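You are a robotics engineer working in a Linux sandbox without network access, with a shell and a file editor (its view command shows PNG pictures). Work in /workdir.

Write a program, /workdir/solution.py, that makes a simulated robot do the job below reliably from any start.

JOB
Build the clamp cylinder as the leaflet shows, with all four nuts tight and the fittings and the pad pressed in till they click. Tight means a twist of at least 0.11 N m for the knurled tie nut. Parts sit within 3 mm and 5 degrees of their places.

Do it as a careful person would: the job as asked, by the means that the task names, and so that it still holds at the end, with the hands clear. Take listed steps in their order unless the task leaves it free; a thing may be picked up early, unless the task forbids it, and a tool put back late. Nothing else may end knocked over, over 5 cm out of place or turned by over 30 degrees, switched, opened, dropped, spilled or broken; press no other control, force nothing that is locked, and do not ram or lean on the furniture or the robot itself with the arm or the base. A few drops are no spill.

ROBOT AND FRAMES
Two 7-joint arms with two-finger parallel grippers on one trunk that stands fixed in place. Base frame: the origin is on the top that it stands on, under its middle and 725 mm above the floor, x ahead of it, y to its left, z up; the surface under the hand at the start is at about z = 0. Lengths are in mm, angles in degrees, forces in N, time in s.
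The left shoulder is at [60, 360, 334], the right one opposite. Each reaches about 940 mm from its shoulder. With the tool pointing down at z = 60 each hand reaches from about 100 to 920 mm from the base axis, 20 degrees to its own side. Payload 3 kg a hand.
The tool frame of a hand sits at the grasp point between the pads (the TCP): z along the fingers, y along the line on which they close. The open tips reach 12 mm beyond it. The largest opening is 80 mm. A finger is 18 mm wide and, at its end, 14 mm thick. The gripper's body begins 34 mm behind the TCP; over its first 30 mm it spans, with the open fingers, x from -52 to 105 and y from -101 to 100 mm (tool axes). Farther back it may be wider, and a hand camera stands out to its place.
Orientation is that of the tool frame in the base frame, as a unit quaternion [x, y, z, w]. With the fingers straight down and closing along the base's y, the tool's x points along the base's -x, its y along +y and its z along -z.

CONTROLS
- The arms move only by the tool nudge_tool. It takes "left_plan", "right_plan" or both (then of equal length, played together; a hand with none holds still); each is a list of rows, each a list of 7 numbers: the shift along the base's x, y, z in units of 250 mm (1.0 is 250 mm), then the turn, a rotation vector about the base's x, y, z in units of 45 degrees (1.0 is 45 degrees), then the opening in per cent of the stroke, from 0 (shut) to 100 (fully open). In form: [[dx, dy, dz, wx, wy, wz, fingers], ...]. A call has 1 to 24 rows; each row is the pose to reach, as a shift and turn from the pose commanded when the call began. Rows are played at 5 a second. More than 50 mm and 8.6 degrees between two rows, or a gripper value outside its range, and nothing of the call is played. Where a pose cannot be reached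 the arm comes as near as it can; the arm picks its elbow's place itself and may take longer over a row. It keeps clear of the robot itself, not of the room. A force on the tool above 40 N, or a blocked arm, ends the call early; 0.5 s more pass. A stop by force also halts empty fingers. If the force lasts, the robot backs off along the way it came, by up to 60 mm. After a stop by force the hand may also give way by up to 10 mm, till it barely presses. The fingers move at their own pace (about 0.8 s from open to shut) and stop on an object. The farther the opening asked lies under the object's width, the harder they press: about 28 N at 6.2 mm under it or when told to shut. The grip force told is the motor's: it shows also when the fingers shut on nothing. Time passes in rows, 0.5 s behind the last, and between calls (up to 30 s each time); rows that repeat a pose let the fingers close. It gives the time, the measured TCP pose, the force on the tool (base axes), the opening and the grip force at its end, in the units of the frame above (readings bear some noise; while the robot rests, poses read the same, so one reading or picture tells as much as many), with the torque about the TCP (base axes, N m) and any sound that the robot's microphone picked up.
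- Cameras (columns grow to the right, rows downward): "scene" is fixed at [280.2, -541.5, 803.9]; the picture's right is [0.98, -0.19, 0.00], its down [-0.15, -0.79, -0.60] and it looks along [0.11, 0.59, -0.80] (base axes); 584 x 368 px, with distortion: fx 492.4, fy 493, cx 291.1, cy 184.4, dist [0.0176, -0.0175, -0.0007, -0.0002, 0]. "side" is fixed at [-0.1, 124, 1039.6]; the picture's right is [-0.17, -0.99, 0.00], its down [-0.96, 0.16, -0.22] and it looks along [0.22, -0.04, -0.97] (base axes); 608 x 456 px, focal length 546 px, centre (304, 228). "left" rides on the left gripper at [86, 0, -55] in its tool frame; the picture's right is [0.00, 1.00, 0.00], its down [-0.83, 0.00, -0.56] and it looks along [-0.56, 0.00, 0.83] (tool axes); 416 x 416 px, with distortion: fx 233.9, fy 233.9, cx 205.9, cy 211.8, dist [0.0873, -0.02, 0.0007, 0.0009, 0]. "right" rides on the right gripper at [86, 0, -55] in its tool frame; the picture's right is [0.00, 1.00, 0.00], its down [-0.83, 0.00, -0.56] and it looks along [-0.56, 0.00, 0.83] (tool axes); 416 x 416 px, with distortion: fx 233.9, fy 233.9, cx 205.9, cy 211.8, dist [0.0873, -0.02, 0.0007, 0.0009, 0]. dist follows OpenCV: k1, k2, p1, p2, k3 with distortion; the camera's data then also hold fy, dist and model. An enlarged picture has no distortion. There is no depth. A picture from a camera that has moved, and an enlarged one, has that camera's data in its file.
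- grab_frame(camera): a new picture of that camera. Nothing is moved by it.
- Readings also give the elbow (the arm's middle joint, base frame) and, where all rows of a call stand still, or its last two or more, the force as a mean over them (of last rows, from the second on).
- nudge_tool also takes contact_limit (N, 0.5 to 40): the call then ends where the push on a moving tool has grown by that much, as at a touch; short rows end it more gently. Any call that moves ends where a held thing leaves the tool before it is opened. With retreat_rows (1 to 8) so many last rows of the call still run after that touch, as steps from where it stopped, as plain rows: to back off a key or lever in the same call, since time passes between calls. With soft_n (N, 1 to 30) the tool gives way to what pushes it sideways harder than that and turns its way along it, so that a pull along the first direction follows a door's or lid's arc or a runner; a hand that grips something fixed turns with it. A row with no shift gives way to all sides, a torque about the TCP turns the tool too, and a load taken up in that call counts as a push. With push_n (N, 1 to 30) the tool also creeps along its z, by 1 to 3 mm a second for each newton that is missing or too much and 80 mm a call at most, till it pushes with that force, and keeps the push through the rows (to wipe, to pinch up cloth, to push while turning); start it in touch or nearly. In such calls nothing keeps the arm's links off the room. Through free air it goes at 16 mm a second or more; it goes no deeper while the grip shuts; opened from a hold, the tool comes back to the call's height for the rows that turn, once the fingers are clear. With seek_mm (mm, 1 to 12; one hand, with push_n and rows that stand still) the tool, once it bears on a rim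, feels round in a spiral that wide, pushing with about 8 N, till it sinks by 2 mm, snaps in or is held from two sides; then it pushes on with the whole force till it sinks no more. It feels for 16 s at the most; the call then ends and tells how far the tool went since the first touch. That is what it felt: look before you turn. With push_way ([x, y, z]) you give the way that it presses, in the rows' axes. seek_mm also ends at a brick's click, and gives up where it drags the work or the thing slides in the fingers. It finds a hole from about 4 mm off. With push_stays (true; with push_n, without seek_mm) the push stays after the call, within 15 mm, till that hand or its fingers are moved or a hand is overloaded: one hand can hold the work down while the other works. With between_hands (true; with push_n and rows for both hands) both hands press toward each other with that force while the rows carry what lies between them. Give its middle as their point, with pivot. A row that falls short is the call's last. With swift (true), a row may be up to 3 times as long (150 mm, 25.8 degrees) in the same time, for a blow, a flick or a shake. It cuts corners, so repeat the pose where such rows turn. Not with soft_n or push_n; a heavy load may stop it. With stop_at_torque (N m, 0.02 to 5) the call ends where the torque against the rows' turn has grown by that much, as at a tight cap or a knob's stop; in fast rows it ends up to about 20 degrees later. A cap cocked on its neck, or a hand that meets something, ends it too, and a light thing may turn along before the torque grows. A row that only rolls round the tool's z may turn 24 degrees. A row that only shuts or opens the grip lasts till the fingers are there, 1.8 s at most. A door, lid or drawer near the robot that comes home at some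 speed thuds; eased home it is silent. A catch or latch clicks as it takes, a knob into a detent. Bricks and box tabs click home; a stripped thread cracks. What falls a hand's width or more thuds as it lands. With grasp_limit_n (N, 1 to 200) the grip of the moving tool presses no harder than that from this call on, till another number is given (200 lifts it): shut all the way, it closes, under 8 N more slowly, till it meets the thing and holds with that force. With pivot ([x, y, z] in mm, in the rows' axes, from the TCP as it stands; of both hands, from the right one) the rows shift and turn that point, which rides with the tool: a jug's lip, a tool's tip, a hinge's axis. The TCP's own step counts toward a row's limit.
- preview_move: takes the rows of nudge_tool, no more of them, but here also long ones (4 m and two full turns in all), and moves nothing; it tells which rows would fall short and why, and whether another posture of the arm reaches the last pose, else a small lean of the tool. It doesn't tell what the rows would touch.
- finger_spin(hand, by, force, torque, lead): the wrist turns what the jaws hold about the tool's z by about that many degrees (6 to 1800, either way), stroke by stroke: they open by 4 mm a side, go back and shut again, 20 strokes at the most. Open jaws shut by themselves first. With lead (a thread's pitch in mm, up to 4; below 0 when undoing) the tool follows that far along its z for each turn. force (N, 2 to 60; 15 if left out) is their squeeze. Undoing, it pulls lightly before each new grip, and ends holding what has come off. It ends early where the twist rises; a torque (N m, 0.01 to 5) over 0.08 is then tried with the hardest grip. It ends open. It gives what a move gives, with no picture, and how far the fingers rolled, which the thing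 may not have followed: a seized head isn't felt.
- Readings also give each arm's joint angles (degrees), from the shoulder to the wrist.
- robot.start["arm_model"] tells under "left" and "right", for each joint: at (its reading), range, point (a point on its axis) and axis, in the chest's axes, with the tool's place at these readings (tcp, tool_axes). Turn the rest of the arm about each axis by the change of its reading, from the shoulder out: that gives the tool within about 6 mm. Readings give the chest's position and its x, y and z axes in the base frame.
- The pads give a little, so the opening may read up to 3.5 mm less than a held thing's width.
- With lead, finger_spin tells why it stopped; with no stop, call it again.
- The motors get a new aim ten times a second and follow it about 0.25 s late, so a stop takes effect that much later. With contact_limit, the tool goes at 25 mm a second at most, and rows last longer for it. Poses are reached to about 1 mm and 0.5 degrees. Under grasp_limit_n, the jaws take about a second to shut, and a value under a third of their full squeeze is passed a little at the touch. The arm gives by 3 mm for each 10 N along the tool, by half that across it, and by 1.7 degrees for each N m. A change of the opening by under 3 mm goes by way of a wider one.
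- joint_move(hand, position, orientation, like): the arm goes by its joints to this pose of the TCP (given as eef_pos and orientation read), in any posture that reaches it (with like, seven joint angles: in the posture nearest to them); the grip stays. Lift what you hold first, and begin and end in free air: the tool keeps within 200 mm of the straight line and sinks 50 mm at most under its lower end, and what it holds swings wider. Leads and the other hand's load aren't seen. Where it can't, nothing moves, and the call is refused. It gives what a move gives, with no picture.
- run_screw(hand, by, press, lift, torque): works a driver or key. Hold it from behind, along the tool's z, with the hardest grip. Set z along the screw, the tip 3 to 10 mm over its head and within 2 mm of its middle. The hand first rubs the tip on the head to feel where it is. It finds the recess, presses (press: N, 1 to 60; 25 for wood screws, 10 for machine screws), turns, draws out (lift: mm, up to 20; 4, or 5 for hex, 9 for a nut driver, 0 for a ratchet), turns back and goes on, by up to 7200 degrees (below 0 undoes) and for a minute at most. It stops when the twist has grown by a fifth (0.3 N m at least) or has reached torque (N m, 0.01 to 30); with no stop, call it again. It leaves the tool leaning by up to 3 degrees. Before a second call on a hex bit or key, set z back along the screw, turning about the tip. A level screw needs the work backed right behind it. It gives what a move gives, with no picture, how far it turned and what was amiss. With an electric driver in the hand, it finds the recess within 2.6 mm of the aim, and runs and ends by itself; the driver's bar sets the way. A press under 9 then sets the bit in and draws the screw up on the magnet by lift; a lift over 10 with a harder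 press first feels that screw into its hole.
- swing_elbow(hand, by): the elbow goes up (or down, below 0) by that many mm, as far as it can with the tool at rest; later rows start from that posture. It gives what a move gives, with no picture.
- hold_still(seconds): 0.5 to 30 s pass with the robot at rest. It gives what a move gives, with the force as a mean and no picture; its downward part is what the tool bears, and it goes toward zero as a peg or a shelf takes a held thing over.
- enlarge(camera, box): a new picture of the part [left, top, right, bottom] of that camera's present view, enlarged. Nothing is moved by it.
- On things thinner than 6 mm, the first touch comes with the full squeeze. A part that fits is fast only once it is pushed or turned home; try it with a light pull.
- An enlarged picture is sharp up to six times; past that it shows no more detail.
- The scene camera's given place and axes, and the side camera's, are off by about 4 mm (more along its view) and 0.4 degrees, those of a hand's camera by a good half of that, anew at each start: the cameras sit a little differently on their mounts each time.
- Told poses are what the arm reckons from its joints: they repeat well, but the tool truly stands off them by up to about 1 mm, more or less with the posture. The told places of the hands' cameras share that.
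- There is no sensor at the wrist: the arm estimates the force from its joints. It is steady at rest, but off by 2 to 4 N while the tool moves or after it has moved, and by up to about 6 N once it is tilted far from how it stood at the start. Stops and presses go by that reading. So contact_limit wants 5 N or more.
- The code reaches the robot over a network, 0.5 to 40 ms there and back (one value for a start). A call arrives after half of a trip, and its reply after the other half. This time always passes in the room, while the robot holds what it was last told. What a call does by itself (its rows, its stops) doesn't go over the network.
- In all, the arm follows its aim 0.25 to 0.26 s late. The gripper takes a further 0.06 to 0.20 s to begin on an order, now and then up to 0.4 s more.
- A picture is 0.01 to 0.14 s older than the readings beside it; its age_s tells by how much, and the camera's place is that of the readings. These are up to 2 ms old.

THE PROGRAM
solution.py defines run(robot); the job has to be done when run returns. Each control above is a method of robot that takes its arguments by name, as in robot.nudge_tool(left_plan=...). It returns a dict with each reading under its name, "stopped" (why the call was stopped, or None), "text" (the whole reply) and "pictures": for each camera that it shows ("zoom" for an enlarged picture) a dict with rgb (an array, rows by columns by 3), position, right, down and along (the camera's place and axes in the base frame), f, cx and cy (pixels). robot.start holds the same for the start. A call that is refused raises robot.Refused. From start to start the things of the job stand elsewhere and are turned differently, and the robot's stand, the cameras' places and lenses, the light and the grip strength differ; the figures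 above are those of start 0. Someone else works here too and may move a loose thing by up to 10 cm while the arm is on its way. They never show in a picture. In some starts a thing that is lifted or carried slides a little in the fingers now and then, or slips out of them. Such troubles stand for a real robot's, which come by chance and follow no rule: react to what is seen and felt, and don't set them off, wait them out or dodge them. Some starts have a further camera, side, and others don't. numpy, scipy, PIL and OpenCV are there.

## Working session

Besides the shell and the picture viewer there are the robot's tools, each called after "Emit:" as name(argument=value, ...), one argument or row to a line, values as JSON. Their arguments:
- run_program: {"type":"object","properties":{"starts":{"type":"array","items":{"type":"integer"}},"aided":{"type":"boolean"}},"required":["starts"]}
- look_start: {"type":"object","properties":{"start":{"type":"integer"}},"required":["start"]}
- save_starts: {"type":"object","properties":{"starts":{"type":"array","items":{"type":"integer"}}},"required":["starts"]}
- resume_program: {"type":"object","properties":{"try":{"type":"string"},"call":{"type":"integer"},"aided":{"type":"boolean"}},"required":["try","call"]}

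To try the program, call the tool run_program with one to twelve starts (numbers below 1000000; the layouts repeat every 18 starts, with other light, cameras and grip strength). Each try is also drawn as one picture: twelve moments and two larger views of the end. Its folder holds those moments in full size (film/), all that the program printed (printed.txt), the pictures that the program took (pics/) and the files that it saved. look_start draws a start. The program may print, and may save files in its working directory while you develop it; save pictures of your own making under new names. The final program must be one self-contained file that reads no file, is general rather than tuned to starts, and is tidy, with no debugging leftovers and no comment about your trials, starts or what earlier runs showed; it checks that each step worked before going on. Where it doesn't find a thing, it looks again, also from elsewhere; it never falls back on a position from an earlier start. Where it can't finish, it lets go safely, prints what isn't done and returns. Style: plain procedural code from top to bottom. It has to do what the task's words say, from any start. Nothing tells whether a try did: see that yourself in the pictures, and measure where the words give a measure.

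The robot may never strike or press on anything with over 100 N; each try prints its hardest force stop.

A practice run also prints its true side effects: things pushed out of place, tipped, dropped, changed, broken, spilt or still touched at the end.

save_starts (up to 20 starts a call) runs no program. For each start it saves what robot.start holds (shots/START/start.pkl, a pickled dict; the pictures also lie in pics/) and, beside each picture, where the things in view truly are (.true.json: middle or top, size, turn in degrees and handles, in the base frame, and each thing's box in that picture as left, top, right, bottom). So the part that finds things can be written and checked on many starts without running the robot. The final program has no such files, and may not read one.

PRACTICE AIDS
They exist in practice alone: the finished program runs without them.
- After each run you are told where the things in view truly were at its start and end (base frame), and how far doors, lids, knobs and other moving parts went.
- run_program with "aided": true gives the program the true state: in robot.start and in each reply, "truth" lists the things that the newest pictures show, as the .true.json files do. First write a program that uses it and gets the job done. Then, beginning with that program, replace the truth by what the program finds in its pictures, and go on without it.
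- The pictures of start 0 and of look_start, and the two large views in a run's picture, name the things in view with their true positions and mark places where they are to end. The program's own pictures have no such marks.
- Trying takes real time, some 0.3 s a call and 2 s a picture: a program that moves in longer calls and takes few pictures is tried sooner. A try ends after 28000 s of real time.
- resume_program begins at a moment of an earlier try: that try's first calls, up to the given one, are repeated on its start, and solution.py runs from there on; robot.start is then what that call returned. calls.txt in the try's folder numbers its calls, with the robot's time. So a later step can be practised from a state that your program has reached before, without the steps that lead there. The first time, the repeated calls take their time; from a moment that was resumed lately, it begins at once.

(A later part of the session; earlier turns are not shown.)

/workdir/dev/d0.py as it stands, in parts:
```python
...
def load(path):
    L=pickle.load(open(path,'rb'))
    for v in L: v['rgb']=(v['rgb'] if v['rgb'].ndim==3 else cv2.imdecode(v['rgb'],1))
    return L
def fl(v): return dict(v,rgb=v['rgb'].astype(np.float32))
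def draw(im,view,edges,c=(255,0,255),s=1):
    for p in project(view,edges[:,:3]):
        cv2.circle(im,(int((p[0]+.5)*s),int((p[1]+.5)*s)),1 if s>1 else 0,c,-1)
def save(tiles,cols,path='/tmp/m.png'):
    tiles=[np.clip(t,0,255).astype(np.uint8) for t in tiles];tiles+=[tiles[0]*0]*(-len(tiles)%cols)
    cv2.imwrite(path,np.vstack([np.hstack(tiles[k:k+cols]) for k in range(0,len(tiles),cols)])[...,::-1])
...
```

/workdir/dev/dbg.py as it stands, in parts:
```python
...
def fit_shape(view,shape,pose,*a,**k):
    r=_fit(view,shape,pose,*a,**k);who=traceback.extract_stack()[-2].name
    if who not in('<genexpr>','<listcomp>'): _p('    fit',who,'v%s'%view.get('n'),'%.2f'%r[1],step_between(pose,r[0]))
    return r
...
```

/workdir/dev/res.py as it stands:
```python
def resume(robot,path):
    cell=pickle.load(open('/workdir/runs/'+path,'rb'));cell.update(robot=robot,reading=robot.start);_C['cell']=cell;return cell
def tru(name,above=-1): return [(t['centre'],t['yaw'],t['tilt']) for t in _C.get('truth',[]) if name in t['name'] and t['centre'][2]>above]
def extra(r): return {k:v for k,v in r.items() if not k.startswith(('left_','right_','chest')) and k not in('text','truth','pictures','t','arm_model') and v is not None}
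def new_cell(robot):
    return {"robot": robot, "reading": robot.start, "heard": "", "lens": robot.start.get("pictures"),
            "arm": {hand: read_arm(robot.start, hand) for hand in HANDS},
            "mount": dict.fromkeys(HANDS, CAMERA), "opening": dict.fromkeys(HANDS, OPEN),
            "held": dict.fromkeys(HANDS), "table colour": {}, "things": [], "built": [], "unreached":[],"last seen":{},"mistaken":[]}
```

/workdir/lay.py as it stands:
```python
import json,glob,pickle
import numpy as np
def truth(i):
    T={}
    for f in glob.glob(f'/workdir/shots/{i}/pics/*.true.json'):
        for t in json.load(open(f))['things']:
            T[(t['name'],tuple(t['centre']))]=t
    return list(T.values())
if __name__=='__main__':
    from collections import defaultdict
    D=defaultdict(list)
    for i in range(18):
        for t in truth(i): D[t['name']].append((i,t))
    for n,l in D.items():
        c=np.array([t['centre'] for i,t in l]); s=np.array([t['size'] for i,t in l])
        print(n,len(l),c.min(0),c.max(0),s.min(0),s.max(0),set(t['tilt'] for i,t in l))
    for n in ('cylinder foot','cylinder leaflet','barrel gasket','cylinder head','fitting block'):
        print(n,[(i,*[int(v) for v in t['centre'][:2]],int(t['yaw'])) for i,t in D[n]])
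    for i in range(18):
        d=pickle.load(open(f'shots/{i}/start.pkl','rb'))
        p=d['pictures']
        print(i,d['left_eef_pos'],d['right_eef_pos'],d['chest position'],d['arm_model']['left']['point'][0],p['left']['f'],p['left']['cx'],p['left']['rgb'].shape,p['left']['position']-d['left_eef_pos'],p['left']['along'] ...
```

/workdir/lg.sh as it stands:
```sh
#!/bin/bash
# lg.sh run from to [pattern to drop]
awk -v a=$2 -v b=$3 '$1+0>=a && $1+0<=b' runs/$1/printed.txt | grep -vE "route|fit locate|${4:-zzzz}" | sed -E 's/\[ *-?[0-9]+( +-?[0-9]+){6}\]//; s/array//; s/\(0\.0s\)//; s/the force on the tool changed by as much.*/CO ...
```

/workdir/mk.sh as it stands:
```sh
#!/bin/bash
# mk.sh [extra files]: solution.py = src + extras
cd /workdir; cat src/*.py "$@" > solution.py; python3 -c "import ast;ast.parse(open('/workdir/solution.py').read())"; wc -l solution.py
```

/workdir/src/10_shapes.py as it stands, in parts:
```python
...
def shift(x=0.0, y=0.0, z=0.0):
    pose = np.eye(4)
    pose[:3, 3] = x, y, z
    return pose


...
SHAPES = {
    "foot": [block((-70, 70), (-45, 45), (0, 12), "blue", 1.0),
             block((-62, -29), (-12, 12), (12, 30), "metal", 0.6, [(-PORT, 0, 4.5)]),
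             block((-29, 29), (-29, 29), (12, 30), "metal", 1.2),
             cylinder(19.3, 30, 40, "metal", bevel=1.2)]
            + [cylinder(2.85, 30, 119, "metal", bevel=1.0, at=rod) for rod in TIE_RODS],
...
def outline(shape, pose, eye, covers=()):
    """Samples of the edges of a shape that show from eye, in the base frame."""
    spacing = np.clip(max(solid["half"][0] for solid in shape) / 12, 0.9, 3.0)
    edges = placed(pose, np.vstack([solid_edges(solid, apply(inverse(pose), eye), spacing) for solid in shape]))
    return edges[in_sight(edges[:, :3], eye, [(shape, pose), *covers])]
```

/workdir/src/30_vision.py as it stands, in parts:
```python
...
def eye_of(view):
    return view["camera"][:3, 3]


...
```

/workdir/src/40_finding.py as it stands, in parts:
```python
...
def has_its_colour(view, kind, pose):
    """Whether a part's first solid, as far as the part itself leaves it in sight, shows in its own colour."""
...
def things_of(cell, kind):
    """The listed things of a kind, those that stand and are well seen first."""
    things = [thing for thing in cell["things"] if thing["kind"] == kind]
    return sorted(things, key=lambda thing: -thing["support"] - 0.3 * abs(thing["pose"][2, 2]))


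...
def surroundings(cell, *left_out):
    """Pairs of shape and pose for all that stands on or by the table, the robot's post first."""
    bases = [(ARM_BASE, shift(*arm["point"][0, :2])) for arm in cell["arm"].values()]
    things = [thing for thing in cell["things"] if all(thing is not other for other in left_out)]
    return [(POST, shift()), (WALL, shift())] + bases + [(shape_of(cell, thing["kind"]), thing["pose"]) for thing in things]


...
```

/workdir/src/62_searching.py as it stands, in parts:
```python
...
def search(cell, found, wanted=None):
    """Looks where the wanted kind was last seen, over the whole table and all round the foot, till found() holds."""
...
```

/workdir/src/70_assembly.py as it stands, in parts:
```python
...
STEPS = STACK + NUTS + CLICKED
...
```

```bash
cd /workdir && ./lg.sh 035_start123 296 345 "recognise.*None|fit_in_views|fit find_rest|leaflet" | cut -c1-160 | head -40; echo ......; ./lg.sh 035_start123 490 560 "recognise.*None|fit_in_views|fit find_rest|leaflet" | cut -c1-170
```

```text
 297.9 #218 l nudge 6 [454.1, 73.3, 32.7] F [1.3, -1.1, -0.4] w 27.2 0.1 
 297.9 fit close_in v130 0.62 [-1.1 0.9 0. 0. 0. -0. ]
 299.3 #220 l nudge 4 {'cl': 8} [454.3, 74.1, 15.2] F [0.9, 0.1, 0.5] w 27.2 0.0 
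 300.4 #221 l nudge 2 [454.3, 74.1, 15.1] F [0.5, 0.3, 0.5] w 13.1 41.0 
 300.4 forget nut 
 300.4 fit check_grip v131 0.49 [ 0.2 0. 0.2 0. -1. 0. ]
 301.6 #223 l nudge 3 [453.8, 74.6, 45.1] F [1.0, -0.4, -2.5] w 13.1 41.2 
 301.6 vantage_near (([0., 0.]), np.float64(1.0)) (0.1s)
 304.0 #224 l nudge 9 [323.2, -11.8, 155.9] F [0.8, 0.4, -0.9] w 0.0 31.0 row 9: the held thing left the tool; the commanded pose is now the measured one
 304.0 !! Setback in travel: the hand was stopped on its way
 305.1 #225 l nudge 1 [323.5, -11.5, 155.7] F [0.5, -0.2, -1.6] w 20.0 0.0 
 306.2 #226 l nudge 3 [323.5, -11.1, 200.4] F [1.1, 0.1, -2.5] w 20.0 0.1 
 306.2 add_part ========== nut call 226 real 797
 306.2 look_over [388.4 31.4 78. ]
 308.1 #227 l nudge 6 [375.8, 34.5, 190.7] F [0.7, -1.0, -2.4] w 20.0 0.1 
 315.2 #236 l nudge 9 [470.0, 300.0, 389.6] F [2.4, -2.6, -1.4] w 20.0 0.0 
 315.2 recognise v142 ['nut', 'pad'] [0] -> ('nut', 0.76, '[413.4 48.6 0. ] h-0 l0') (0.1s)
 315.2 plan_transfer ('left', 16, 'tilt 0', '[413.4 48.6 0. ] h-0 l0') (1.8s)
 322.4 #240 l nudge 16 [414.0, 48.5, 94.8] F [1.5, 0.8, -0.8] w 27.0 0.0 
 322.4 fit close_in v145 0.63 [-0.1 0.6 0. 0. 0. -0. ]
 324.9 #244 l nudge 6 [413.1, 49.5, 33.4] F [0.5, 0.1, -0.3] w 27.0 0.1 
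 324.9 fit close_in v146 0.66 [ 0.4 0.3 0. 0. 0. -0. ]
 326.3 #246 l nudge 4 {'cl': 8} [413.4, 49.0, 13.6] F [1.9, -0.5, 0.2] w 27.0 0.0 
 327.6 #247 l nudge 2 [413.4, 49.0, 13.7] F [1.8, -0.5, -0.1] w 13.1 41.1 
 327.6 forget nut 
 327.6 fit check_grip v147 0.67 [ 0.6 0.1 0.5 -0. -1.2 0. ]
 328.8 #249 l nudge 3 [413.4, 49.7, 44.4] F [2.2, -0.9, -2.2] w 13.1 41.4 
 328.8 vantage_near (([0., 0.]), np.float64(1.0)) (0.1s)
 331.4 #250 l nudge 9 [281.3, -39.2, 181.8] F [1.1, 0.4, -1.7] w 13.1 41.2 
 331.4 fit check_grip v149 0.66 [-0.3 0. 0.2 -0. -0. -0. ]
 333.1 #253 l nudge 4 [281.5, -38.5, 139.4] F [1.8, -0.6, -0.3] w 13.1 41.4 
 334.3 #255 l nudge 1 [281.7, -37.7, 136.7] F [1.7, -0.5, 0.4] w 13.1 41.0 
 334.3 line_up [281.2 -37.8 115. ] h-73 l0 (16.3s)
 335.6 #256 l nudge 3 {'cl': 6} [281.3, -37.1, 129.7] F [0.6, 0.5, -0.8] w 13.1 41.2 row 3: CONTACT
 335.6 lower want 0.0 got 1.0 off [-0.1 1.1] (3.4s)
 336.5 #257 l nudge 1 [281.4, -38.3, 129.6] F [0.8, -0.2, -0.6] w 27.2 0.2 
 337.6 #258 l nudge 3 [280.9, -37.9, 174.9] F [1.6, -0.3, -2.3] w 27.2 0.1 
 337.6 fit is_seated v152 0.69 [-0.1 0.8 0.9 0. 0. -0. ]
 337.6 is_seated True (2.3s)
 337.6 go_to_nut ========== turning call 260 real 863
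......
 495.1 #345 l nudge 22 [259.8, 16.3, 131.3] F [3.1, 2.3, -1.4] w 20.3 0.4 
 495.1 fit centre_on_nut v188 0.50 [-0.4 0.2 -0.5 0. 0. 0. ]
 495.1 centre_on_nut gap 2.24 axis [259.1 16.6 108.7] (0.9s)
 500.1 #347 l nudge 21 [259.0, 17.0, 131.1] F [-1.0, 1.8, 0.6] w 19.6 0.1 
 500.1 fit centre_on_nut v189 0.45 [ 0. 0.1 -0.4 0. 0. 0. ]
 500.1 centre_on_nut gap 1.85 axis [259.1 16.7 108.7] (0.9s)
 505.2 #349 l nudge 22 [258.8, 16.7, 131.3] F [1.5, 0.7, -1.4] w 20.3 0.0 
 505.2 fit centre_on_nut v190 0.52 [-0.3 0.1 -0.4 0. 0. 0. ]
 505.2 centre_on_nut gap 1.44 axis [258.9 16.8 108.7] (0.9s)
 510.0 #351 l nudge 21 [258.6, 16.6, 131.5] F [-1.4, 1.4, 0.1] w 20.3 0.1 
 510.0 fit centre_on_nut v191 0.49 [-0.1 -0.3 -0.5 0. 0. 0. ]
 510.0 centre_on_nut gap 0.89 axis [258.8 16.5 108.7] (0.9s)
 515.2 #353 l nudge 22 [259.7, 16.9, 130.6] F [1.1, 2.8, -0.9] w 19.6 0.0 
 515.2 fit centre_on_nut v192 0.55 [ 0. -0. -0.5 0. 0. 0. ]
 515.2 centre_on_nut gap 0.35 axis [258.8 16.5 108.7] (0.8s)
 520.0 #355 l nudge 21 [258.0, 16.0, 131.1] F [1.5, 0.0, -1.2] w 19.8 0.0 
 520.0 fit centre_on_nut v193 0.49 [-0. -0.1 -0.3 0. 0. 0. ]
 520.0 centre_on_nut gap 0.05 axis [258.8 16.4 108.7] (0.9s)
 525.6 #357 l nudge 22 [259.4, 17.4, 130.9] F [1.5, 2.8, -0.3] w 20.2 0.1 
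 525.6 fit centre_on_nut v194 0.59 [-0.5 0.2 -0.1 0. 0. 0. ]
 525.6 centre_on_nut gap -0.06 axis [258.3 16.6 108.7] (0.9s)
 526.7 #359 l nudge 4 [258.8, 16.1, 132.1] F [1.1, 1.4, -0.5] w 20.3 0.0 row 3: the force on the tool passed its limit at 40 N (the readings are from after the 
 526.7 !! Setback in tighten: the hand was stopped while it turned a nut
 527.8 #360 l nudge 3 [258.5, 16.5, 176.6] F [1.2, 0.3, -2.2] w 20.3 0.1 
 527.8 go_to_nut ========== turning call 360 real 1329
 529.6 #361 l nudge 6 [261.3, 15.3, 183.4] F [0.6, -0.3, -2.5] w 22.3 0.1 
 531.2 #362 l joint 0 [260.8, 16.4, 182.5] F [1.5, -0.7, -0.8] w 22.3 0.1 
 532.7 #364 l nudge 3 [259.0, 17.2, 149.7] F [1.4, 0.1, -0.8] w 22.3 0.1 
 534.1 #366 l nudge 2 [258.8, 16.6, 132.5] F [1.4, 0.2, 0.2] w 22.3 0.1 
 534.1 go_to_nut ('left', np.float64(46.0), np.float64(0.0)) (8.3s)
 535.7 #367 l nudge 3 [258.0, 16.7, 132.0] F [0.6, -0.3, -1.7] w 20.3 0.1 
 535.7 fit centre_on_nut v197 0.50 [-0.1 -0.2 -0.4 0. 0. 0. ]
 535.7 centre_on_nut gap -0.47 axis [258.5 16.6 109. ] (0.8s)
 541.1 #369 l nudge 22 [259.2, 16.3, 131.6] F [1.6, 1.5, -0.4] w 19.8 0.1 
 541.1 fit centre_on_nut v198 0.57 [-0.3 0.1 0. 0. 0. 0. ]
 541.1 centre_on_nut gap -0.44 axis [258.2 16.7 109. ] (0.9s)
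 545.8 #371 l nudge 21 [257.3, 17.0, 131.7] F [0.2, 0.0, -1.5] w 20.0 0.0 
 545.8 fit centre_on_nut v199 0.52 [-0.1 -0.2 -0.1 0. 0. 0. ]
 545.8 centre_on_nut gap -0.49 axis [258.1 16.5 109. ] (1.0s)
 551.0 #373 l nudge 22 [258.5, 16.4, 131.6] F [1.0, -1.5, -2.0] w 19.6 0.0 
 551.0 fit centre_on_nut v200 0.58 [-0.6 0.3 0. 0. 0. 0. ]
 551.0 centre_on_nut gap -0.45 axis [257.6 16.8 109. ] (0.9s)
 555.8 #375 l nudge 21 [257.0, 16.7, 131.4] F [0.6, -0.1, -1.9] w 20.2 0.1 
 555.8 fit centre_on_nut v201 0.46 [0.2 0.4 0.1 0. 0. 0. ]
 555.8 centre_on_nut gap -0.31 axis [257.7 17.2 109. ] (0.9s)
 556.9 #377 l nudge 3 [258.3, 17.3, 131.1] F [1.1, -0.8, -1.4] w 20.2 0.0 
 556.9 fit centre_on_nut v202 0.44 [ 0. 0. -0.3 0. 0. 0. ]
 556.9 centre_on_nut gap -0.61 axis [257.7 17.2 109. ] (0.8s)
 558.5 #379 l nudge 3 [257.3, 17.8, 126.5] F [2.5, -0.2, 0.6] w 13.7 41.2 
 559.9 #380 l nudge 7 {'stop_at_torque': 0.132} [257.4, 17.8, 126.4] F [0.0, -1.2, -1.3] w 13.3 40.9 row 5: the torque grew by the amount asked; the commanded pose is now
```

```bash
cd /workdir && awk '$1+0>=440 && $1+0<=575' runs/035_start123/printed.txt | grep "#" | tr -s ' ' | cut -c1-330 | sed 's/the commanded pose.*//' ; python - <<'E'
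import pickle,numpy as np
d=pickle.load(open('/workdir/shots/15/start.pkl','rb'))
print(np.array(d['arm_model']['left']['range']).T)
E
```

```text
 440.9 #316 l nudge 4 [261.2, 13.8, 140.1] F [0.0, -0.4, -0.9] w 14.0 40.9 [ 49 -3 10 156 1 26 -14] 
 442.2 #318 l nudge 1 [261.4, 14.9, 137.1] F [-0.6, -0.8, -0.3] w 14.0 40.8 [ 49 -2 10 156 1 25 -14] 
 443.4 #319 l nudge 4 {'contact_limit': 6} [261.3, 14.8, 134.1] F [1.6, -0.7, -0.6] w 14.0 40.4 [ 49 -1 10 156 0 24 -14] row 3 (left hand): the force on the tool changed by as much as was asked; 
 444.5 #320 l nudge 3 {'push_n': 9} [261.4, 14.5, 133.9] F [0.2, 1.9, 9.4] w 14.0 41.2 [ 49 -1 10 156 0 24 -14] 
 451.6 #321 l nudge 3 {'push_n': 9, 'seek_mm': 3} [260.5, 17.4, 130.4] F [2.0, -1.2, -1.1] w 14.0 41.0 [ 48 -1 11 157 0 23 -13] row 3 (left hand): it sank and bears again, or is held from two sides; 
 452.6 #322 l nudge 1 [260.5, 17.4, 130.4] F [0.9, -0.3, -0.9] w 27.0 0.1 [ 48 -1 11 157 0 23 -13] 
 453.7 #323 l nudge 3 [260.1, 17.7, 176.0] F [2.2, 0.2, -2.5] w 27.0 0.0 [ 49 -10 11 157 3 31 -15] 
 455.5 #326 l nudge 1 [260.9, 15.9, 182.3] F [0.7, -0.3, -2.2] w 22.0 0.0 [ 48 -10 11 155 3 34 -11] 
 457.0 #328 l nudge 3 [260.5, 16.5, 148.8] F [0.7, -1.0, -0.1] w 22.0 0.1 [ 48 -4 12 156 1 27 -10] 
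 458.4 #330 l nudge 2 [261.5, 16.1, 132.4] F [-0.2, -0.1, 0.2] w 22.0 0.1 [ 47 -1 12 156 1 25 -9] 
 460.0 #331 l nudge 3 [261.2, 16.2, 132.3] F [0.3, -1.7, -1.6] w 19.6 0.1 [ 45 -1 13 156 1 25 36] 
 465.2 #333 l nudge 22 [260.0, 16.5, 130.9] F [0.9, 1.8, -1.7] w 20.0 0.1 [ 43 -1 16 156 1 24 -55] 
 470.0 #335 l nudge 21 [259.9, 15.4, 131.4] F [-1.9, 1.3, -1.4] w 20.5 0.0 [ 38 -1 22 156 1 24 37] 
 475.1 #337 l nudge 22 [261.2, 16.6, 130.5] F [1.2, -0.4, -1.6] w 20.3 0.0 [ 38 -1 21 156 2 24 -56] 
 480.0 #339 l nudge 21 [259.7, 16.1, 132.2] F [1.4, 0.2, -1.5] w 20.0 0.0 [ 33 -1 26 156 2 25 36] 
 485.2 #341 l nudge 22 [260.6, 16.3, 130.9] F [0.0, 0.6, -1.7] w 20.2 0.2 [ 35 -1 24 156 1 25 -56] 
 489.9 #343 l nudge 21 [258.7, 16.6, 131.3] F [1.5, 0.0, -2.4] w 20.3 0.1 [ 31 -2 28 157 1 24 36] 
 495.1 #345 l nudge 22 [259.8, 16.3, 131.3] F [3.1, 2.3, -1.4] w 20.3 0.4 [ 34 -1 26 156 1 25 -55] 
 500.1 #347 l nudge 21 [259.0, 17.0, 131.1] F [-1.0, 1.8, 0.6] w 19.6 0.1 [ 30 -2 29 157 2 24 35] 
 505.2 #349 l nudge 22 [258.8, 16.7, 131.3] F [1.5, 0.7, -1.4] w 20.3 0.0 [ 33 -1 26 156 2 25 -56] 
 510.0 #351 l nudge 21 [258.6, 16.6, 131.5] F [-1.4, 1.4, 0.1] w 20.3 0.1 [ 30 -2 30 156 0 24 37] 
 515.2 #353 l nudge 22 [259.7, 16.9, 130.6] F [1.1, 2.8, -0.9] w 19.6 0.0 [ 32 -1 27 156 2 25 -57] 
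 520.0 #355 l nudge 21 [258.0, 16.0, 131.1] F [1.5, 0.0, -1.2] w 19.8 0.0 [ 30 -1 30 156 1 25 37] 
 525.6 #357 l nudge 22 [259.4, 17.4, 130.9] F [1.5, 2.8, -0.3] w 20.2 0.1 [ 32 -1 27 156 2 25 -56] 
 526.7 #359 l nudge 4 [258.8, 16.1, 132.1] F [1.1, 1.4, -0.5] w 20.3 0.0 [ 32 -2 27 156 2 24 -51] row 3 (left hand): the force on the tool passed its limit at 40 N (the readings are from after the 
 527.8 #360 l nudge 3 [258.5, 16.5, 176.6] F [1.2, 0.3, -2.2] w 20.3 0.1 [ 34 -10 26 156 8 33 -55] 
 529.6 #361 l nudge 6 [261.3, 15.3, 183.4] F [0.6, -0.3, -2.5] w 22.3 0.1 [ 29 -11 31 155 10 35 -15] 
 531.2 #362 l joint 0 [260.8, 16.4, 182.5] F [1.5, -0.7, -0.8] w 22.3 0.1 [ 58 -10 1 156 0 34 -9] 
 532.7 #364 l nudge 3 [259.0, 17.2, 149.7] F [1.4, 0.1, -0.8] w 22.3 0.1 [ 57 -5 2 156 0 28 -8] 
 534.1 #366 l nudge 2 [258.8, 16.6, 132.5] F [1.4, 0.2, 0.2] w 22.3 0.1 [ 57 -2 2 157 0 24 -8] 
 535.7 #367 l nudge 3 [258.0, 16.7, 132.0] F [0.6, -0.3, -1.7] w 20.3 0.1 [ 55 -1 4 156 1 25 37] 
 541.1 #369 l nudge 22 [259.2, 16.3, 131.6] F [1.6, 1.5, -0.4] w 19.8 0.1 [ 50 -1 9 156 1 24 -55] 
 545.8 #371 l nudge 21 [257.3, 17.0, 131.7] F [0.2, 0.0, -1.5] w 20.0 0.0 [ 42 -2 17 157 0 24 37] 
 551.0 #373 l nudge 22 [258.5, 16.4, 131.6] F [1.0, -1.5, -2.0] w 19.6 0.0 [ 41 -1 18 156 1 25 -55] 
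 555.8 #375 l nudge 21 [257.0, 16.7, 131.4] F [0.6, -0.1, -1.9] w 20.2 0.1 [ 36 -2 24 157 2 25 36] 
 556.9 #377 l nudge 3 [258.3, 17.3, 131.1] F [1.1, -0.8, -1.4] w 20.2 0.0 [ 37 -1 23 156 2 25 11] 
 558.5 #379 l nudge 3 [257.3, 17.8, 126.5] F [2.5, -0.2, 0.6] w 13.7 41.2 [ 37 -1 23 157 1 23 13] 
 559.9 #380 l nudge 7 {'stop_at_torque': 0.132} [257.4, 17.8, 126.4] F [0.0, -1.2, -1.3] w 13.3 40.9 [ 37 -1 23 157 1 24 -5] row 5 (left hand): the torque grew by the amount asked; 
 563.0 #381 l nudge 8 [257.6, 17.4, 126.4] F [2.5, 0.9, -1.1] w 14.0 40.9 [ 36 -1 23 157 0 24 12] 
 565.0 #382 l nudge 7 {'stop_at_torque': 0.11199999999999999} [257.8, 16.3, 126.4] F [1.4, -0.2, -1.0] w 13.1 41.3 [ 36 0 23 157 1 23 -11] row 6 (left hand): the torque grew by the amount asked; 
 568.3 #383 l nudge 8 [257.5, 17.6, 126.2] F [0.1, -1.3, -1.6] w 13.9 41.2 [ 36 -1 24 157 1 24 13] 
 570.4 #384 l nudge 7 {'stop_at_torque': 0.08199999999999999} [257.7, 17.0, 126.3] F [0.4, -0.1, -0.8] w 13.1 41.0 [ 36 0 23 156 1 24 -14] row 6 (left hand): the torque grew by the amount asked; 
 571.9 #385 l nudge 4 [257.5, 17.0, 126.3] F [1.4, 1.1, -1.3] w 19.8 0.1 [ 36 0 23 156 0 24 -30] 
 573.2 #386 l nudge 4 [257.3, 17.3, 170.7] F [1.8, 0.4, -2.7] w 19.8 0.1 [ 38 -9 23 156 6 32 -35] 
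[[-164.  -99. -164.    6. -164.  -33. -209.]
 [ 164.   99.  164.  174.  164.  179.  119.]]
```

```bash
cd /workdir && cat dev/e30.py; cat > dev/e36.py <<'E'
def _run(robot):
    cell=resume(robot,'035_start114/cell_584.pkl')
    r=robot.grab_frame(camera='right')
    for t in r['truth']:
        if 'nut' in t['name']: print(t)
    print(r['text'][:1500])
    _C['events']=[str([(t['centre'],t['tilt']) for t in r['truth'] if 'nut' in t['name']])]
E
./mk.sh dev/dbg.py dev/res.py dev/e36.py
```

```text
def _run(robot):
    cell=resume(robot,'031_start86/cell_119.pkl')
    for number in (3,4): keep_trying(cell,4,do_step,number)
2076 solution.py
```

Emit:
resume_program(
  try="035_start114",
  call=518,
  aided=true,
)

```text
start 114: the program ran to its end; ended at 833 s after 1 calls; force stops 0; side effects: none; picture: runs/036_start114/film.png
truly, at the start (base frame, mm): cylinder foot middle [194.0, 62.0, 60.0], turned -176.0 degrees; barrel gasket middle [222.0, 220.0, 14.0], turned -128.0 degrees; cylinder barrel middle [93.0, 155.0, 30.0], turned 106.0 degrees; piston middle [467.0, 220.0, 50.0], turned 88.0 degrees; buffer ring middle [407.0, 363.0, 5.0], turned 118.0 degrees; cylinder head middle [100.0, -195.0, 10.0], turned 139.0 degrees; rod bush middle [311.0, -150.0, 11.0], turned -91.0 degrees; knurled tie nut middle [355.0, -46.0, 7.0], turned -3.0 degrees; knurled tie nut middle [532.0, -112.0, 7.0], turned -99.0 degrees; knurled tie nut middle [217.0, -171.0, 7.0], turned -105.0 degrees; knurled tie nut middle [234.0, -96.0, 7.0], turned 94.0 degrees; red air fitting middle [550.0, -48.0, 16.0], turned -10.0 degrees; blue air fitting middle [368.0, 203.0, 16.0], turned 25.0 degrees; pressure pad middle [439.0, 34.0, 9.0], turned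 38.0 degrees; fitting block middle [445.0, -150.0, 10.0], turned -90.0 degrees; cylinder leaflet middle [629.0, 250.0, 133.0], turned -90.0 degrees
truly, at the end (base frame, mm): cylinder foot middle [193.0, 62.0, 60.0], turned -177.0 degrees; barrel gasket middle [193.0, 63.0, 32.0], turned -106.0 degrees; cylinder barrel middle [193.0, 62.0, 64.0], turned 117.0 degrees; piston middle [193.0, 61.0, 90.0], turned 113.0 degrees; buffer ring middle [194.0, 62.0, 61.0], turned -153.0 degrees; cylinder head middle [177.0, 61.0, 100.0], turned -177.0 degrees; rod bush middle [193.0, 61.0, 109.0], turned 176.0 degrees; knurled tie nut middle [173.0, 40.0, 117.0], turned -5.0 degrees; knurled tie nut middle [215.0, 42.0, 117.0], turned 101.0 degrees; knurled tie nut middle [171.0, 82.0, 117.0], turned 178.0 degrees; knurled tie nut middle [213.0, 84.0, 117.0], turned 94.0 degrees; red air fitting middle [550.0, -48.0, 16.0], turned -10.0 degrees; blue air fitting middle [368.0, 203.0, 16.0], turned 25.0 degrees; pressure pad middle [439.0, 34.0, 9.0], turned 38.0 degrees; gasket rest middle [222.0, 220.0, 6.0], turned -128.0 degrees; fitting block middle [445.0, -150.0, 10.0], turned -90.0 degrees
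                                                                                                                                                                                                                                                                                                                                                                                                                                                                                                                                                                                                                                                                                                                                                                                                                                                                                                                                                                                                                                                                                                                                                                                                                                                                                                                                                                                                                                                                                                                                                                                                                                                                                                                                                                                                                                                                                                                                                                                                                                                                                                                                                                                                                                                                                                                                                                                                                                                   
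END t=833 real=1284 built=10 ['[([173.0, 40.0, 117.0], 0), ([215.0, 42.0, 117.0], 180), ([171.0, 82.0, 117.0], 0), ([213.0, 84.0, 117.0], 0)]']
```

```bash
cd /workdir && python - <<'E'
import re,glob,collections
S=collections.defaultdict(list)
for f in sorted(glob.glob('runs/03[0-5]*/printed.txt')):
    kind=None;cur=[]
    for l in open(f):
        m=re.search(r'add_part ========== (.*) call',l)
        if m: kind=m[1]
        m=re.search(r'fit is_seated v(\d+) ([\d.]+)',l)
        if m: cur.append(m[2][2:]);v=m[1]
        if re.search(r'  is_seated',l):
            S[kind].append('/'.join(cur)+('(%s v%s)'%(f.split('/')[1].replace('_start','_'),v) if not cur or int(cur[-1])<45 else ''));cur=[]
for k,v in S.items(): print(k,' '.join(sorted(v)),'\n')
E
cat dev/d0.py dev/t10.py
```

```text
gasket 44(033_89 v51) 67 70 70 73 73 73 73 74 75 75 76 76 76 76 77 78 78 78 79 79 80 81 82 83 84 89 

barrel 34(030_34 v119) 53 58 59 59 61 63 64 64 65 65 68 69 70 70 70 70 70 70 71 72 72 74 75 75 75 76 79 

piston 42(034_98 v85) 43(035_116 v68) 44(033_75 v66) 45 46 47 47 47 49 49 49 49 49 51 52 52 53 54 55 55 55 55 56 56 58 60 61 64 

buffer ring 00/74 28/36(034_105 v169) 31/52 35(035_122 v75) 38(034_103 v139) 39(031_88 v72) 40(035_123 v101) 42(033_72 v68) 43(030_34 v154) 43(035_121 v73) 44(030_24 v132) 44(035_116 v77) 45 46 47 48 50 52 54 56 58 59 62 62 63 68 74 81 

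head 59 60 64 65 66 67 68 69 70 71 73 73 74 74 74 74 75 77 79 79 80 82 84 85 90 90 

bush 57 59 60 61 61 61 61 61 62 62 64 64 64 66 67 67 67 69 70 71 72 77 85 86 93 

nut 12/22(035_114 v398) 16/20(035_114 v359) 17/23(035_114 v238) 17/35(035_114 v274) 18/34(035_114 v317) 19/36(035_114 v295) 19/37(035_114 v338) 47 54 55 56 57 58 58 59 59 60 60 60 60 60 61 61 61 61 62 62 63 63 63 63 63 63 63 64 64 64 64 64 64 64 64 64 65 65 65 65 65 65 65 65 65 66 66 66 66 66 66 66 67 67 67 67 67 67 68 68 68 68 68 68 68 68 68 68 69 69 69 69 70 70 70 70 71 71 72 72 72 72 72 73 75 

blue fitting 59 62 63 65 65 65 65 65 66 67 68 68 68 68 70 71 71 71 72 73 73 74 74 75 78 

pad 34(035_122 v231) 35(033_76 v282) 38(030_35 v341) 39(035_120 v253) 40(030_24 v320) 40(035_114 v450) 42(034_96 v338) 43(035_121 v248) 44(033_89 v239) 46 48 48 51 52 52 52 52 54 54 54 55 56 56 56 

red fitting 61 72 74 74 75 77 78 78 78 79 79 80 81 82 82 83 84 85 87 91 

import sys;sys.path.insert(0,'/workdir');sys.path.insert(0,'/workdir/dev')
import glob,pickle,time
exec(''.join(open(f).read() for f in sorted(glob.glob('/workdir/src/*.py'))))
from lay import truth
np.set_printoptions(precision=2,suppress=True,linewidth=200)
NAMES={'cylinder foot':'foot','barrel gasket':'gasket','cylinder barrel':'barrel','piston':'piston','buffer ring':'buffer ring','cylinder head':'head','rod bush':'bush','knurled tie nut':'nut','red air fitting':'red fitting','blue air fitting':'blue fitting','pressure pad':'pad','cylinder leaflet':'leaflet','fitting block':'fitting block','gasket rest':'gasket rest'}
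def true_things(i):
    out=[]
    for t in truth(i%18):
        k=NAMES[t['name']];P=shift(*t['centre'][:2],t['foot_top_z'][0])@turn(z=t['yaw'])
        if k=='head': P=P@shift(-16.5)
        out.append((k,P,t))
    return out
def load(path):
    L=pickle.load(open(path,'rb'))
    for v in L: v['rgb']=(v['rgb'] if v['rgb'].ndim==3 else cv2.imdecode(v['rgb'],1))
    return L
def fl(v): return dict(v,rgb=v['rgb'].astype(np.float32))
def draw(im,view,edges,c=(255,0,255),s=1):
    for p in project(view,edges[:,:3]):
        cv2.circle(im,(int((p[0]+.5)*s),int((p[1]+.5)*s)),1 if s>1 else 0,c,-1)
def save(tiles,cols,path='/tmp/m.png'):
    tiles=[np.clip(t,0,255).astype(np.uint8) for t in tiles];tiles+=[tiles[0]*0]*(-len(tiles)%cols)
    cv2.imwrite(path,np.vstack([np.hstack(tiles[k:k+cols]) for k in range(0,len(tiles),cols)])[...,::-1])
S18=[0,1,2,3,4,8,9,11,13,14,16,17]
# replays the support measure on logged pictures
exec(open('/workdir/dev/d0.py').read())
for r in sorted(sum((glob.glob('runs/%s*/log.pkl'%p) for p in sys.argv[1:]),[])):
    out={}
    for v in load(r):
        by=v['by'];v=fl(v);cell={'things':v['things'],'built':v['built'],'arm':{}}
        if 'calibrate_camera' in by:
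            m=inverse(v['tool'])@v['camera'];continue
        feet=things_of(cell,'foot')
        if 'locate_foot' in by and feet:
            s=fit_shape(v,shape_of(cell,'foot'),feet[0]['pose'],6,(20,20,1,0,0,20),v['hand']+v['load'])[1];out.setdefault('foot',[]).append(s)
        elif 'is_seated' in by and feet:
            st=v['built'][-1];seat=feet[0]['pose']@shift(*st['at'])
            s=fit_shape(v,SHAPES[st['kind']],seat,1,(1,1,.3,0,0,2),v['hand']+surroundings(cell))[1];out.setdefault('seated',[]).append('%s %.2f'%(st['kind'][:4],s))
        elif 'centre_on_nut' in by:
            st=v['built'][-1];seat=feet[0]['pose']@shift(*st['at'])
            s=fit_shape(v,SHAPES['nut'],seat,4,(3,3,3,0,0,0),v['hand'],np.array([v['tool'][:3,1],[0,0,1]]))[1];out.setdefault('nut',[]).append(s)
    print(r,'foot',np.percentile(out['foot'],[0,10,50]),'nut',np.percentile(out.get('nut',[0]),[0,10,50]),out['seated'])
```

```bash
cd /workdir && cat > dev/t13.py <<'E'
exec(open('/workdir/dev/d0.py').read())
T=[]
for r in sorted(glob.glob('runs/03[0-5]*/log.pkl')):
    L=pickle.load(open(r,'rb'))
    for v in L:
        if 'is_seated' in v['by'] and 'locate_foot' not in v['by'] and 'scan' not in v['by'] and v['built'][-1]['kind']==sys.argv[1]:
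            v['rgb']=cv2.imdecode(v['rgb'],1);v=fl(v);cell={'things':v['things'],'built':v['built'],'arm':{}}
            st=v['built'][-1];seat=things_of(cell,'foot')[0]['pose']@shift(*st['at'])
            cov=v['hand']+surroundings(cell)
            p,s=fit_shape(v,SHAPES[st['kind']],seat,1,(1,1,.3,0,0,2),cov);e=outline(SHAPES[st['kind']],p,eye_of(v),cov);e0=outline(SHAPES[st['kind']],p,eye_of(v))
            im=v['rgb'].copy()*1.5;draw(im,v,e)
            im=cv2.resize(np.clip(im,0,255).astype(np.uint8),(200,200),interpolation=cv2.INTER_AREA)
            cv2.putText(im,'%s %.2f %.2f'%(r.split('/')[1][9:],s,len(e)/len(e0)),(5,15),0,.5,(255,255,0));T.append(im)
save(T,8)
E
python dev/t13.py "buffer ring"
```

```text
(no output)
```

View /tmp/m.png

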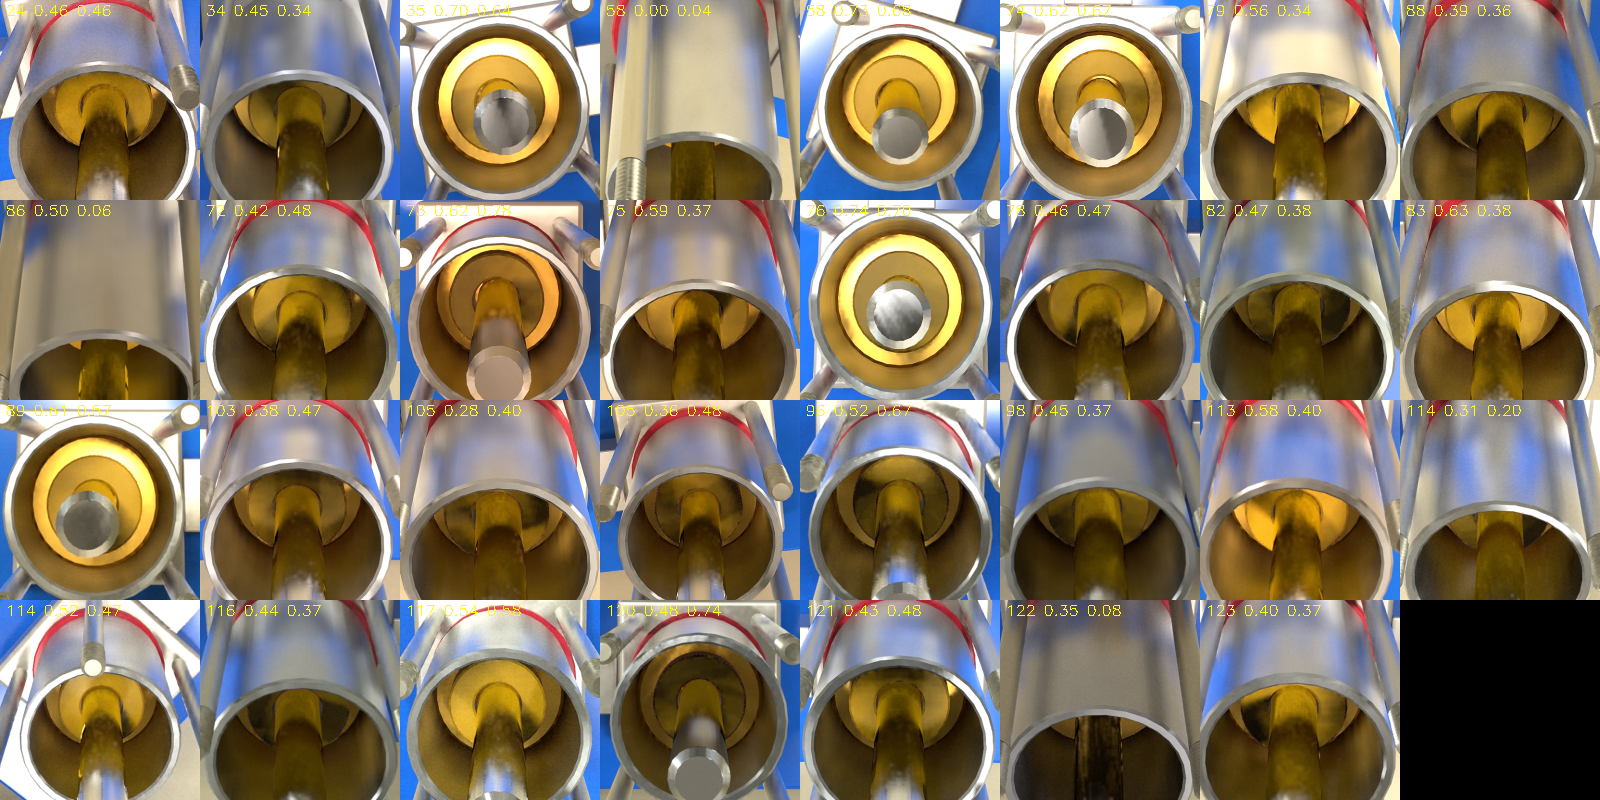

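```bash
cd /workdir && cat > dev/t14.py <<'E'
exec(open('/workdir/dev/d0.py').read())
import collections
N=collections.defaultdict(list);P=collections.defaultdict(list)
for r in sorted(glob.glob('runs/03[0-5]*/log.pkl')):
    L=pickle.load(open(r,'rb'))
    for v in L:
        if 'is_seated' in v['by'] and 'scan' not in v['by']:
            n=len(v['built']);wide='locate_foot' in v['by']
            v['rgb']=cv2.imdecode(v['rgb'],1);v=fl(v)
            if not things_of({'things':v['things']},'foot'): continue
            for st,built,out in ([(STEPS[n],v['built']+[STEPS[n]],N)] if n<13 and (wide or n==3) else [])+([] if wide else [(v['built'][-1],v['built'],P)]):
                cell={'things':v['things'],'built':built,'arm':{}}
                seat=things_of(cell,'foot')[0]['pose']@shift(*st['at']);cov=v['hand']+surroundings(cell);k=st['kind']
                p,s=fit_shape(v,SHAPES[k],seat,1,(1,1,.3,0,0,2),cov);e=outline(SHAPES[k],p,eye_of(v),cov);e0=outline(SHAPES[k],p,eye_of(v))
                out[k].append((round(s*100),round(100*len(e)/len(e0)),int(has_its_colour(v,k,p))))
for k in P:
    print(k,'\n  present, lowest:',sorted(P[k])[:9],'least seen',sorted(x[1] for x in P[k])[:6],'uncoloured',sum(1-x[2] for x in P[k]),'\n  absent, highest:',sorted(N[k])[::-1][:9],'coloured',sum(x[2] for x in N[k]),len(N[k]))
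E
time python dev/t14.py
```

```text
gasket 
  present, lowest: [(44, 75, 1), (67, 69, 1), (70, 67, 1), (70, 82, 1), (73, 69, 1), (73, 70, 1), (73, 79, 1), (73, 85, 1), (75, 74, 1)] least seen [67, 68, 69, 69, 70, 70] uncoloured 0 
  absent, highest: [] coloured 0 0
barrel 
  present, lowest: [(34, 87, 1), (53, 96, 1), (59, 91, 1), (59, 94, 1), (60, 98, 1), (61, 86, 1), (63, 96, 1), (64, 91, 1), (64, 94, 1)] least seen [86, 87, 87, 88, 88, 90] uncoloured 0 
  absent, highest: [(32, 100, 1), (31, 100, 1), (30, 94, 1), (29, 100, 1), (28, 100, 1), (26, 100, 1), (25, 100, 1), (24, 95, 1), (22, 97, 1)] coloured 27 27
piston 
  present, lowest: [(42, 52, 0), (43, 37, 0), (44, 56, 1), (45, 47, 1), (46, 52, 0), (47, 37, 0), (47, 37, 0), (47, 52, 0), (47, 61, 1)] least seen [37, 37, 37, 39, 42, 43] uncoloured 14 
  absent, highest: [(24, 54, 0), (21, 66, 0), (19, 52, 0), (18, 65, 0), (17, 37, 0), (14, 36, 0), (12, 34, 0), (10, 36, 0), (9, 59, 0)] coloured 0 28
buffer ring 
  present, lowest: [(0, 4, 0), (28, 40, 1), (31, 20, 1), (35, 8, 1), (36, 48, 1), (38, 47, 1), (39, 36, 1), (40, 37, 1), (42, 48, 1)] least seen [4, 6, 8, 20, 34, 34] uncoloured 2 
  absent, highest: [(34, 62, 1), (33, 68, 1), (33, 39, 1), (32, 39, 1), (32, 37, 1), (31, 37, 1), (30, 65, 1), (29, 38, 1), (28, 48, 1)] coloured 56 56
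head 
  present, lowest: [(59, 89, 1), (60, 88, 1), (62, 90, 1), (65, 78, 1), (66, 92, 1), (67, 86, 1), (67, 89, 1), (69, 89, 1), (70, 86, 1)] least seen [78, 85, 86, 86, 86, 86] uncoloured 0 
  absent, highest: [(34, 86, 1), (28, 85, 1), (25, 90, 1), (25, 81, 1), (25, 67, 1), (19, 63, 1), (16, 89, 1), (15, 88, 1), (15, 82, 1)] coloured 31 31
bush 
  present, lowest: [(57, 64, 1), (59, 64, 1), (60, 65, 1), (61, 61, 1), (61, 64, 1), (61, 65, 1), (61, 66, 1), (61, 68, 1), (62, 65, 1)] least seen [57, 61, 62, 63, 64, 64] uncoloured 0 
  absent, highest: [(29, 52, 1), (26, 65, 0), (22, 60, 1), (21, 53, 0), (21, 48, 1), (20, 57, 1), (20, 55, 1), (19, 56, 0), (18, 60, 0)] coloured 8 26
nut 
  present, lowest: [(12, 88, 1), (16, 95, 1), (17, 98, 1), (17, 99, 1), (18, 100, 1), (19, 99, 1), (19, 100, 1), (20, 94, 1), (22, 85, 1)] least seen [85, 88, 88, 90, 94, 95] uncoloured 0 
  absent, highest: [(40, 100, 0), (33, 100, 0), (33, 100, 0), (30, 11, 0), (28, 95, 0), (25, 25, 0), (23, 100, 0), (23, 100, 0), (23, 69, 0)] coloured 3 95
blue fitting 
  present, lowest: [(59, 92, 1), (62, 90, 1), (63, 93, 1), (63, 100, 1), (65, 90, 1), (65, 91, 1), (65, 100, 1), (65, 100, 1), (66, 91, 1)] least seen [90, 90, 91, 91, 91, 91] uncoloured 0 
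  absent, highest: [(76, 92, 1), (73, 97, 1), (71, 98, 1), (70, 98, 1), (68, 85, 1), (60, 58, 1), (20, 66, 0), (10, 96, 0), (6, 76, 0)] coloured 6 24
pad 
  present, lowest: [(34, 85, 1), (35, 93, 1), (37, 88, 1), (39, 100, 1), (40, 100, 1), (40, 100, 1), (42, 100, 1), (43, 100, 1), (44, 95, 1)] least seen [85, 88, 93, 95, 97, 98] uncoloured 0 
  absent, highest: [(28, 100, 0), (20, 100, 0), (18, 100, 0), (18, 100, 0), (18, 100, 0), (16, 58, 0), (13, 100, 0), (13, 95, 0), (13, 86, 0)] coloured 0 18
red fitting 
  present, lowest: [(61, 91, 1), (72, 91, 1), (74, 91, 1), (74, 100, 1), (75, 98, 1), (77, 96, 1), (78, 89, 1), (78, 92, 1), (79, 79, 1)] least seen [79, 85, 85, 85, 88, 89] uncoloured 0 
  absent, highest: [(75, 88, 1), (73, 12, 0), (28, 70, 0), (20, 87, 0), (19, 89, 0), (19, 89, 0), (19, 85, 0), (19, 31, 0), (18, 86, 0)] coloured 1 38
real	0m37.203s
user	0m36.983s
sys	0m0.364s
```

```bash
cd /workdir && python - <<'E'
import re,glob,collections
S=collections.defaultdict(list)
for f in sorted(glob.glob('runs/03[0-5]*/printed.txt')):
    kind=None;V=collections.OrderedDict()
    for l in open(f):
        m=re.search(r'add_part ========== (.*) call',l)
        if m: kind=m[1]
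        m=re.search(r'fit check_grip v(\d+) ([\d.]+)',l)
        if m: V.setdefault((kind,m[1]),[]).append(float(m[2]))
        if 'SLIDE' in l and '!!' in l: print(f,kind,l.strip())
    for (k,v),s in V.items(): S[k].append((max(s),f.split('/')[1].replace('_start','_'),v))
for k,v in S.items(): print(k,len(v),sorted(v)[:4])
E
```

```text
runs/030_start24/printed.txt nut 424.7 !! SLIDE [-0.4 -0.1  1.3  0.   0.3 -0. ]
runs/031_start79/printed.txt nut 513.2 !! SLIDE [-0.7  0.1  1.6 -0.   0.4 -0. ]
runs/033_start75/printed.txt nut 503.8 !! SLIDE [ 0.5  0.   7.3 -0.  -0.2 -0. ]
runs/033_start76/printed.txt gasket 103.7 !! SLIDE [ 0.4 -0.   0.5  0.   2.7  0. ]
runs/034_start103/printed.txt pad 1234.4 !! SLIDE [ 1.8  0.1 -1.9 -0.  -0.8 -0. ]
runs/034_start96/printed.txt nut 486.8 !! SLIDE [0.1 0.  2.4 0.  0.  0. ]
runs/035_start122/printed.txt buffer ring 217.4 !! SLIDE [ -3.3   0.1   1.9  -0.  -15.4   0. ]
gasket 62 [(0.45, '033_78', '69'), (0.47, '030_35', '34'), (0.47, '035_113', '50'), (0.48, '035_123', '64')]
barrel 64 [(0.35, '035_120', '76'), (0.37, '035_120', '78'), (0.46, '034_103', '63'), (0.5, '034_98', '66')]
piston 64 [(0.35, '033_78', '87'), (0.41, '034_103', '116'), (0.41, '034_103', '118'), (0.43, '031_88', '60')]
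buffer ring 62 [(0.37, '035_122', '72'), (0.45, '030_24', '118'), (0.47, '032_86', '4'), (0.51, '035_116', '74')]
head 65 [(0.03, '033_78', '120'), (0.4, '033_78', '115'), (0.47, '033_78', '117'), (0.48, '034_98', '125')]
bush 61 [(0.53, '035_113', '105'), (0.53, '035_123', '122'), (0.56, '030_35', '171'), (0.56, '031_88', '90')]
nut 205 [(0.39, '035_114', '331'), (0.39, '035_114', '352'), (0.43, '033_76', '159'), (0.44, '033_76', '132')]
red fitting 65 [(0.42, '030_35', '246'), (0.46, '034_98', '185'), (0.48, '030_35', '247'), (0.48, '035_117', '201')]
blue fitting 73 [(0.45, '030_35', '295'), (0.45, '034_98', '203'), (0.49, '034_105', '481'), (0.49, '034_98', '212')]
pad 111 [(0.44, '034_103', '636'), (0.45, '034_103', '552'), (0.45, '034_103', '569'), (0.45, '034_103', '670')]
```

```bash
cd /workdir && cat dev/ed.py && grep -n "last seen\|\"tries\"\|RINGS" src/*.py dev/*.py | grep -v '"last seen": *{}' | cut -c1-190; cat dev/t7.py
```

```text
import re
def sub(path,old,new):
    p='/workdir/src/'+path;s=open(p).read()
    assert s.count(old)==1,(path,s.count(old),old[:60])
    open(p,'w').write(s.replace(old,new))
def func(path,name,new):
    p='/workdir/src/'+path;s=open(p).read()
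    m=re.search(r'^def %s\(.*?(?=^\S|\Z)'%name,s,re.S|re.M) if False else re.search(r'^def %s\(.*\n(?:(?:[ ].*)?\n)*'%name,s,re.M)
    assert m,name
    open(p,'w').write(s[:m.start()]+(new.strip('\n')+'\n\n\n' if new.strip() else '')+s[m.end():])
src/10_shapes.py:127:RINGS = ("gasket", "barrel", "buffer ring", "nut")
src/10_shapes.py:235:    return [on_table(kind, slant) for slant in [0] + slants.get(kind, [90] if kind in RINGS else [90, 180])]
src/40_finding.py:202:    cell["last seen"][thing["kind"]] = thing["pose"][:3, 3]
src/60_grasping.py:29:    if lean(pose) < 45 or lean(pose) > 135 and kind in RINGS:
src/60_grasping.py:67:    flips = [shift(), end_for_end(kind)] if kind in RINGS else [shift()]
src/60_grasping.py:155:    for other, spot in cell["last seen"].items():
src/62_searching.py:33:    """Looks where the wanted kind was last seen, over the whole table and all round the foot, till found() holds."""
src/62_searching.py:34:    stations = [(look_over, cell["last seen"][wanted])] if wanted in cell["last seen"] else []
src/65_taking.py:103:    cell["held"][hand] = {"kind": kind, "pose": gripped, "width": width(cell, hand), "tries": 0}
src/65_taking.py:117:    spot = cell["last seen"][held["kind"]] = (tool_pose(cell, hand) @ held["pose"])[:3, 3]
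src/70_assembly.py:195:        if held and (held["tries"] >= 2 or held["kind"] != kind):
src/70_assembly.py:200:    cell["held"][hand]["tries"] += 1
src/70_assembly.py:428:            cell["last seen"][kind] = (cell["last seen"][kind] + tool_pose(cell, hand)[:3, 3]) / 2
dev/drop.py:12:        cell['opening'][hand]=o;cell['held'][hand]=None;cell['last seen'][held['kind']]=tool_pose(cell,hand)[:3,3]
exec(open('/workdir/dev/t4.py').read().split("if __name__")[0])
rng=np.random.default_rng(int(sys.argv[1]))
trace=[]
def pick_up(cell,thing,plan): cell['cur']=thing;trace.append('%s%.0f/c%.0f'%(plan['hand'][0],np.degrees(np.arctan2(plan['hold'][2,0],-plan['hold'][2,2])),plan['cost']))
def put_down(cell,hand,goal):
    t=cell['cur'];R=min(resting_poses(t['kind']),key=lambda R:abs(lean(R)-lean(goal)))
    t['pose']=shift(*goal[:2,3])@turn(z=heading(goal))@R;trace.append('->%.0f'%lean(goal))
def find(cell,kind):
    if not things_of(cell,kind): raise Setback('lost')
    return things_of(cell,kind)[0]
for n,step in enumerate(STEPS):
    kind=step['kind']
    if len(sys.argv)>2 and kind not in sys.argv[2:] or n in(7,8,9): continue
    for R in resting_poses(kind)[1:]:
      for rep in range(2):
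        lay=int(rng.integers(18));cell=fake_cell(lay);cell['built']=[dict(s) for s in STEPS[:n]]
        at=things_of(cell,kind)[0]['pose'][:2,3]
        cell['things']=[t for t in cell['things'] if t['kind'] not in [s['kind'] for s in STEPS[:n+1]]]
        for h in HANDS: put(cell,h,parking_pose(cell,h),PARKED)
        while 1:
            P=shift(*at+rng.normal(0,60,2))@turn(z=rng.uniform(0,360))@R
            if gaps(SHAPES[kind],[P],surroundings(cell))[0]>0: break
        cell['things'].append({'kind':kind,'pose':P,'support':1});trace.clear();t=time.time()
        try: fetch(cell,step);res='ok'
        except Setback as e: res='FAIL'
        print(kind,round(lean(R)),'L%d'%lay,P[:2,3].round(),'h%.0f'%heading(P),'gap%.0f'%gaps(SHAPES[kind],[P],surroundings(cell,*things_of(cell,kind)))[0],res,' '.join(trace),'%.0fs'%(time.time()-t),flush=True)
```

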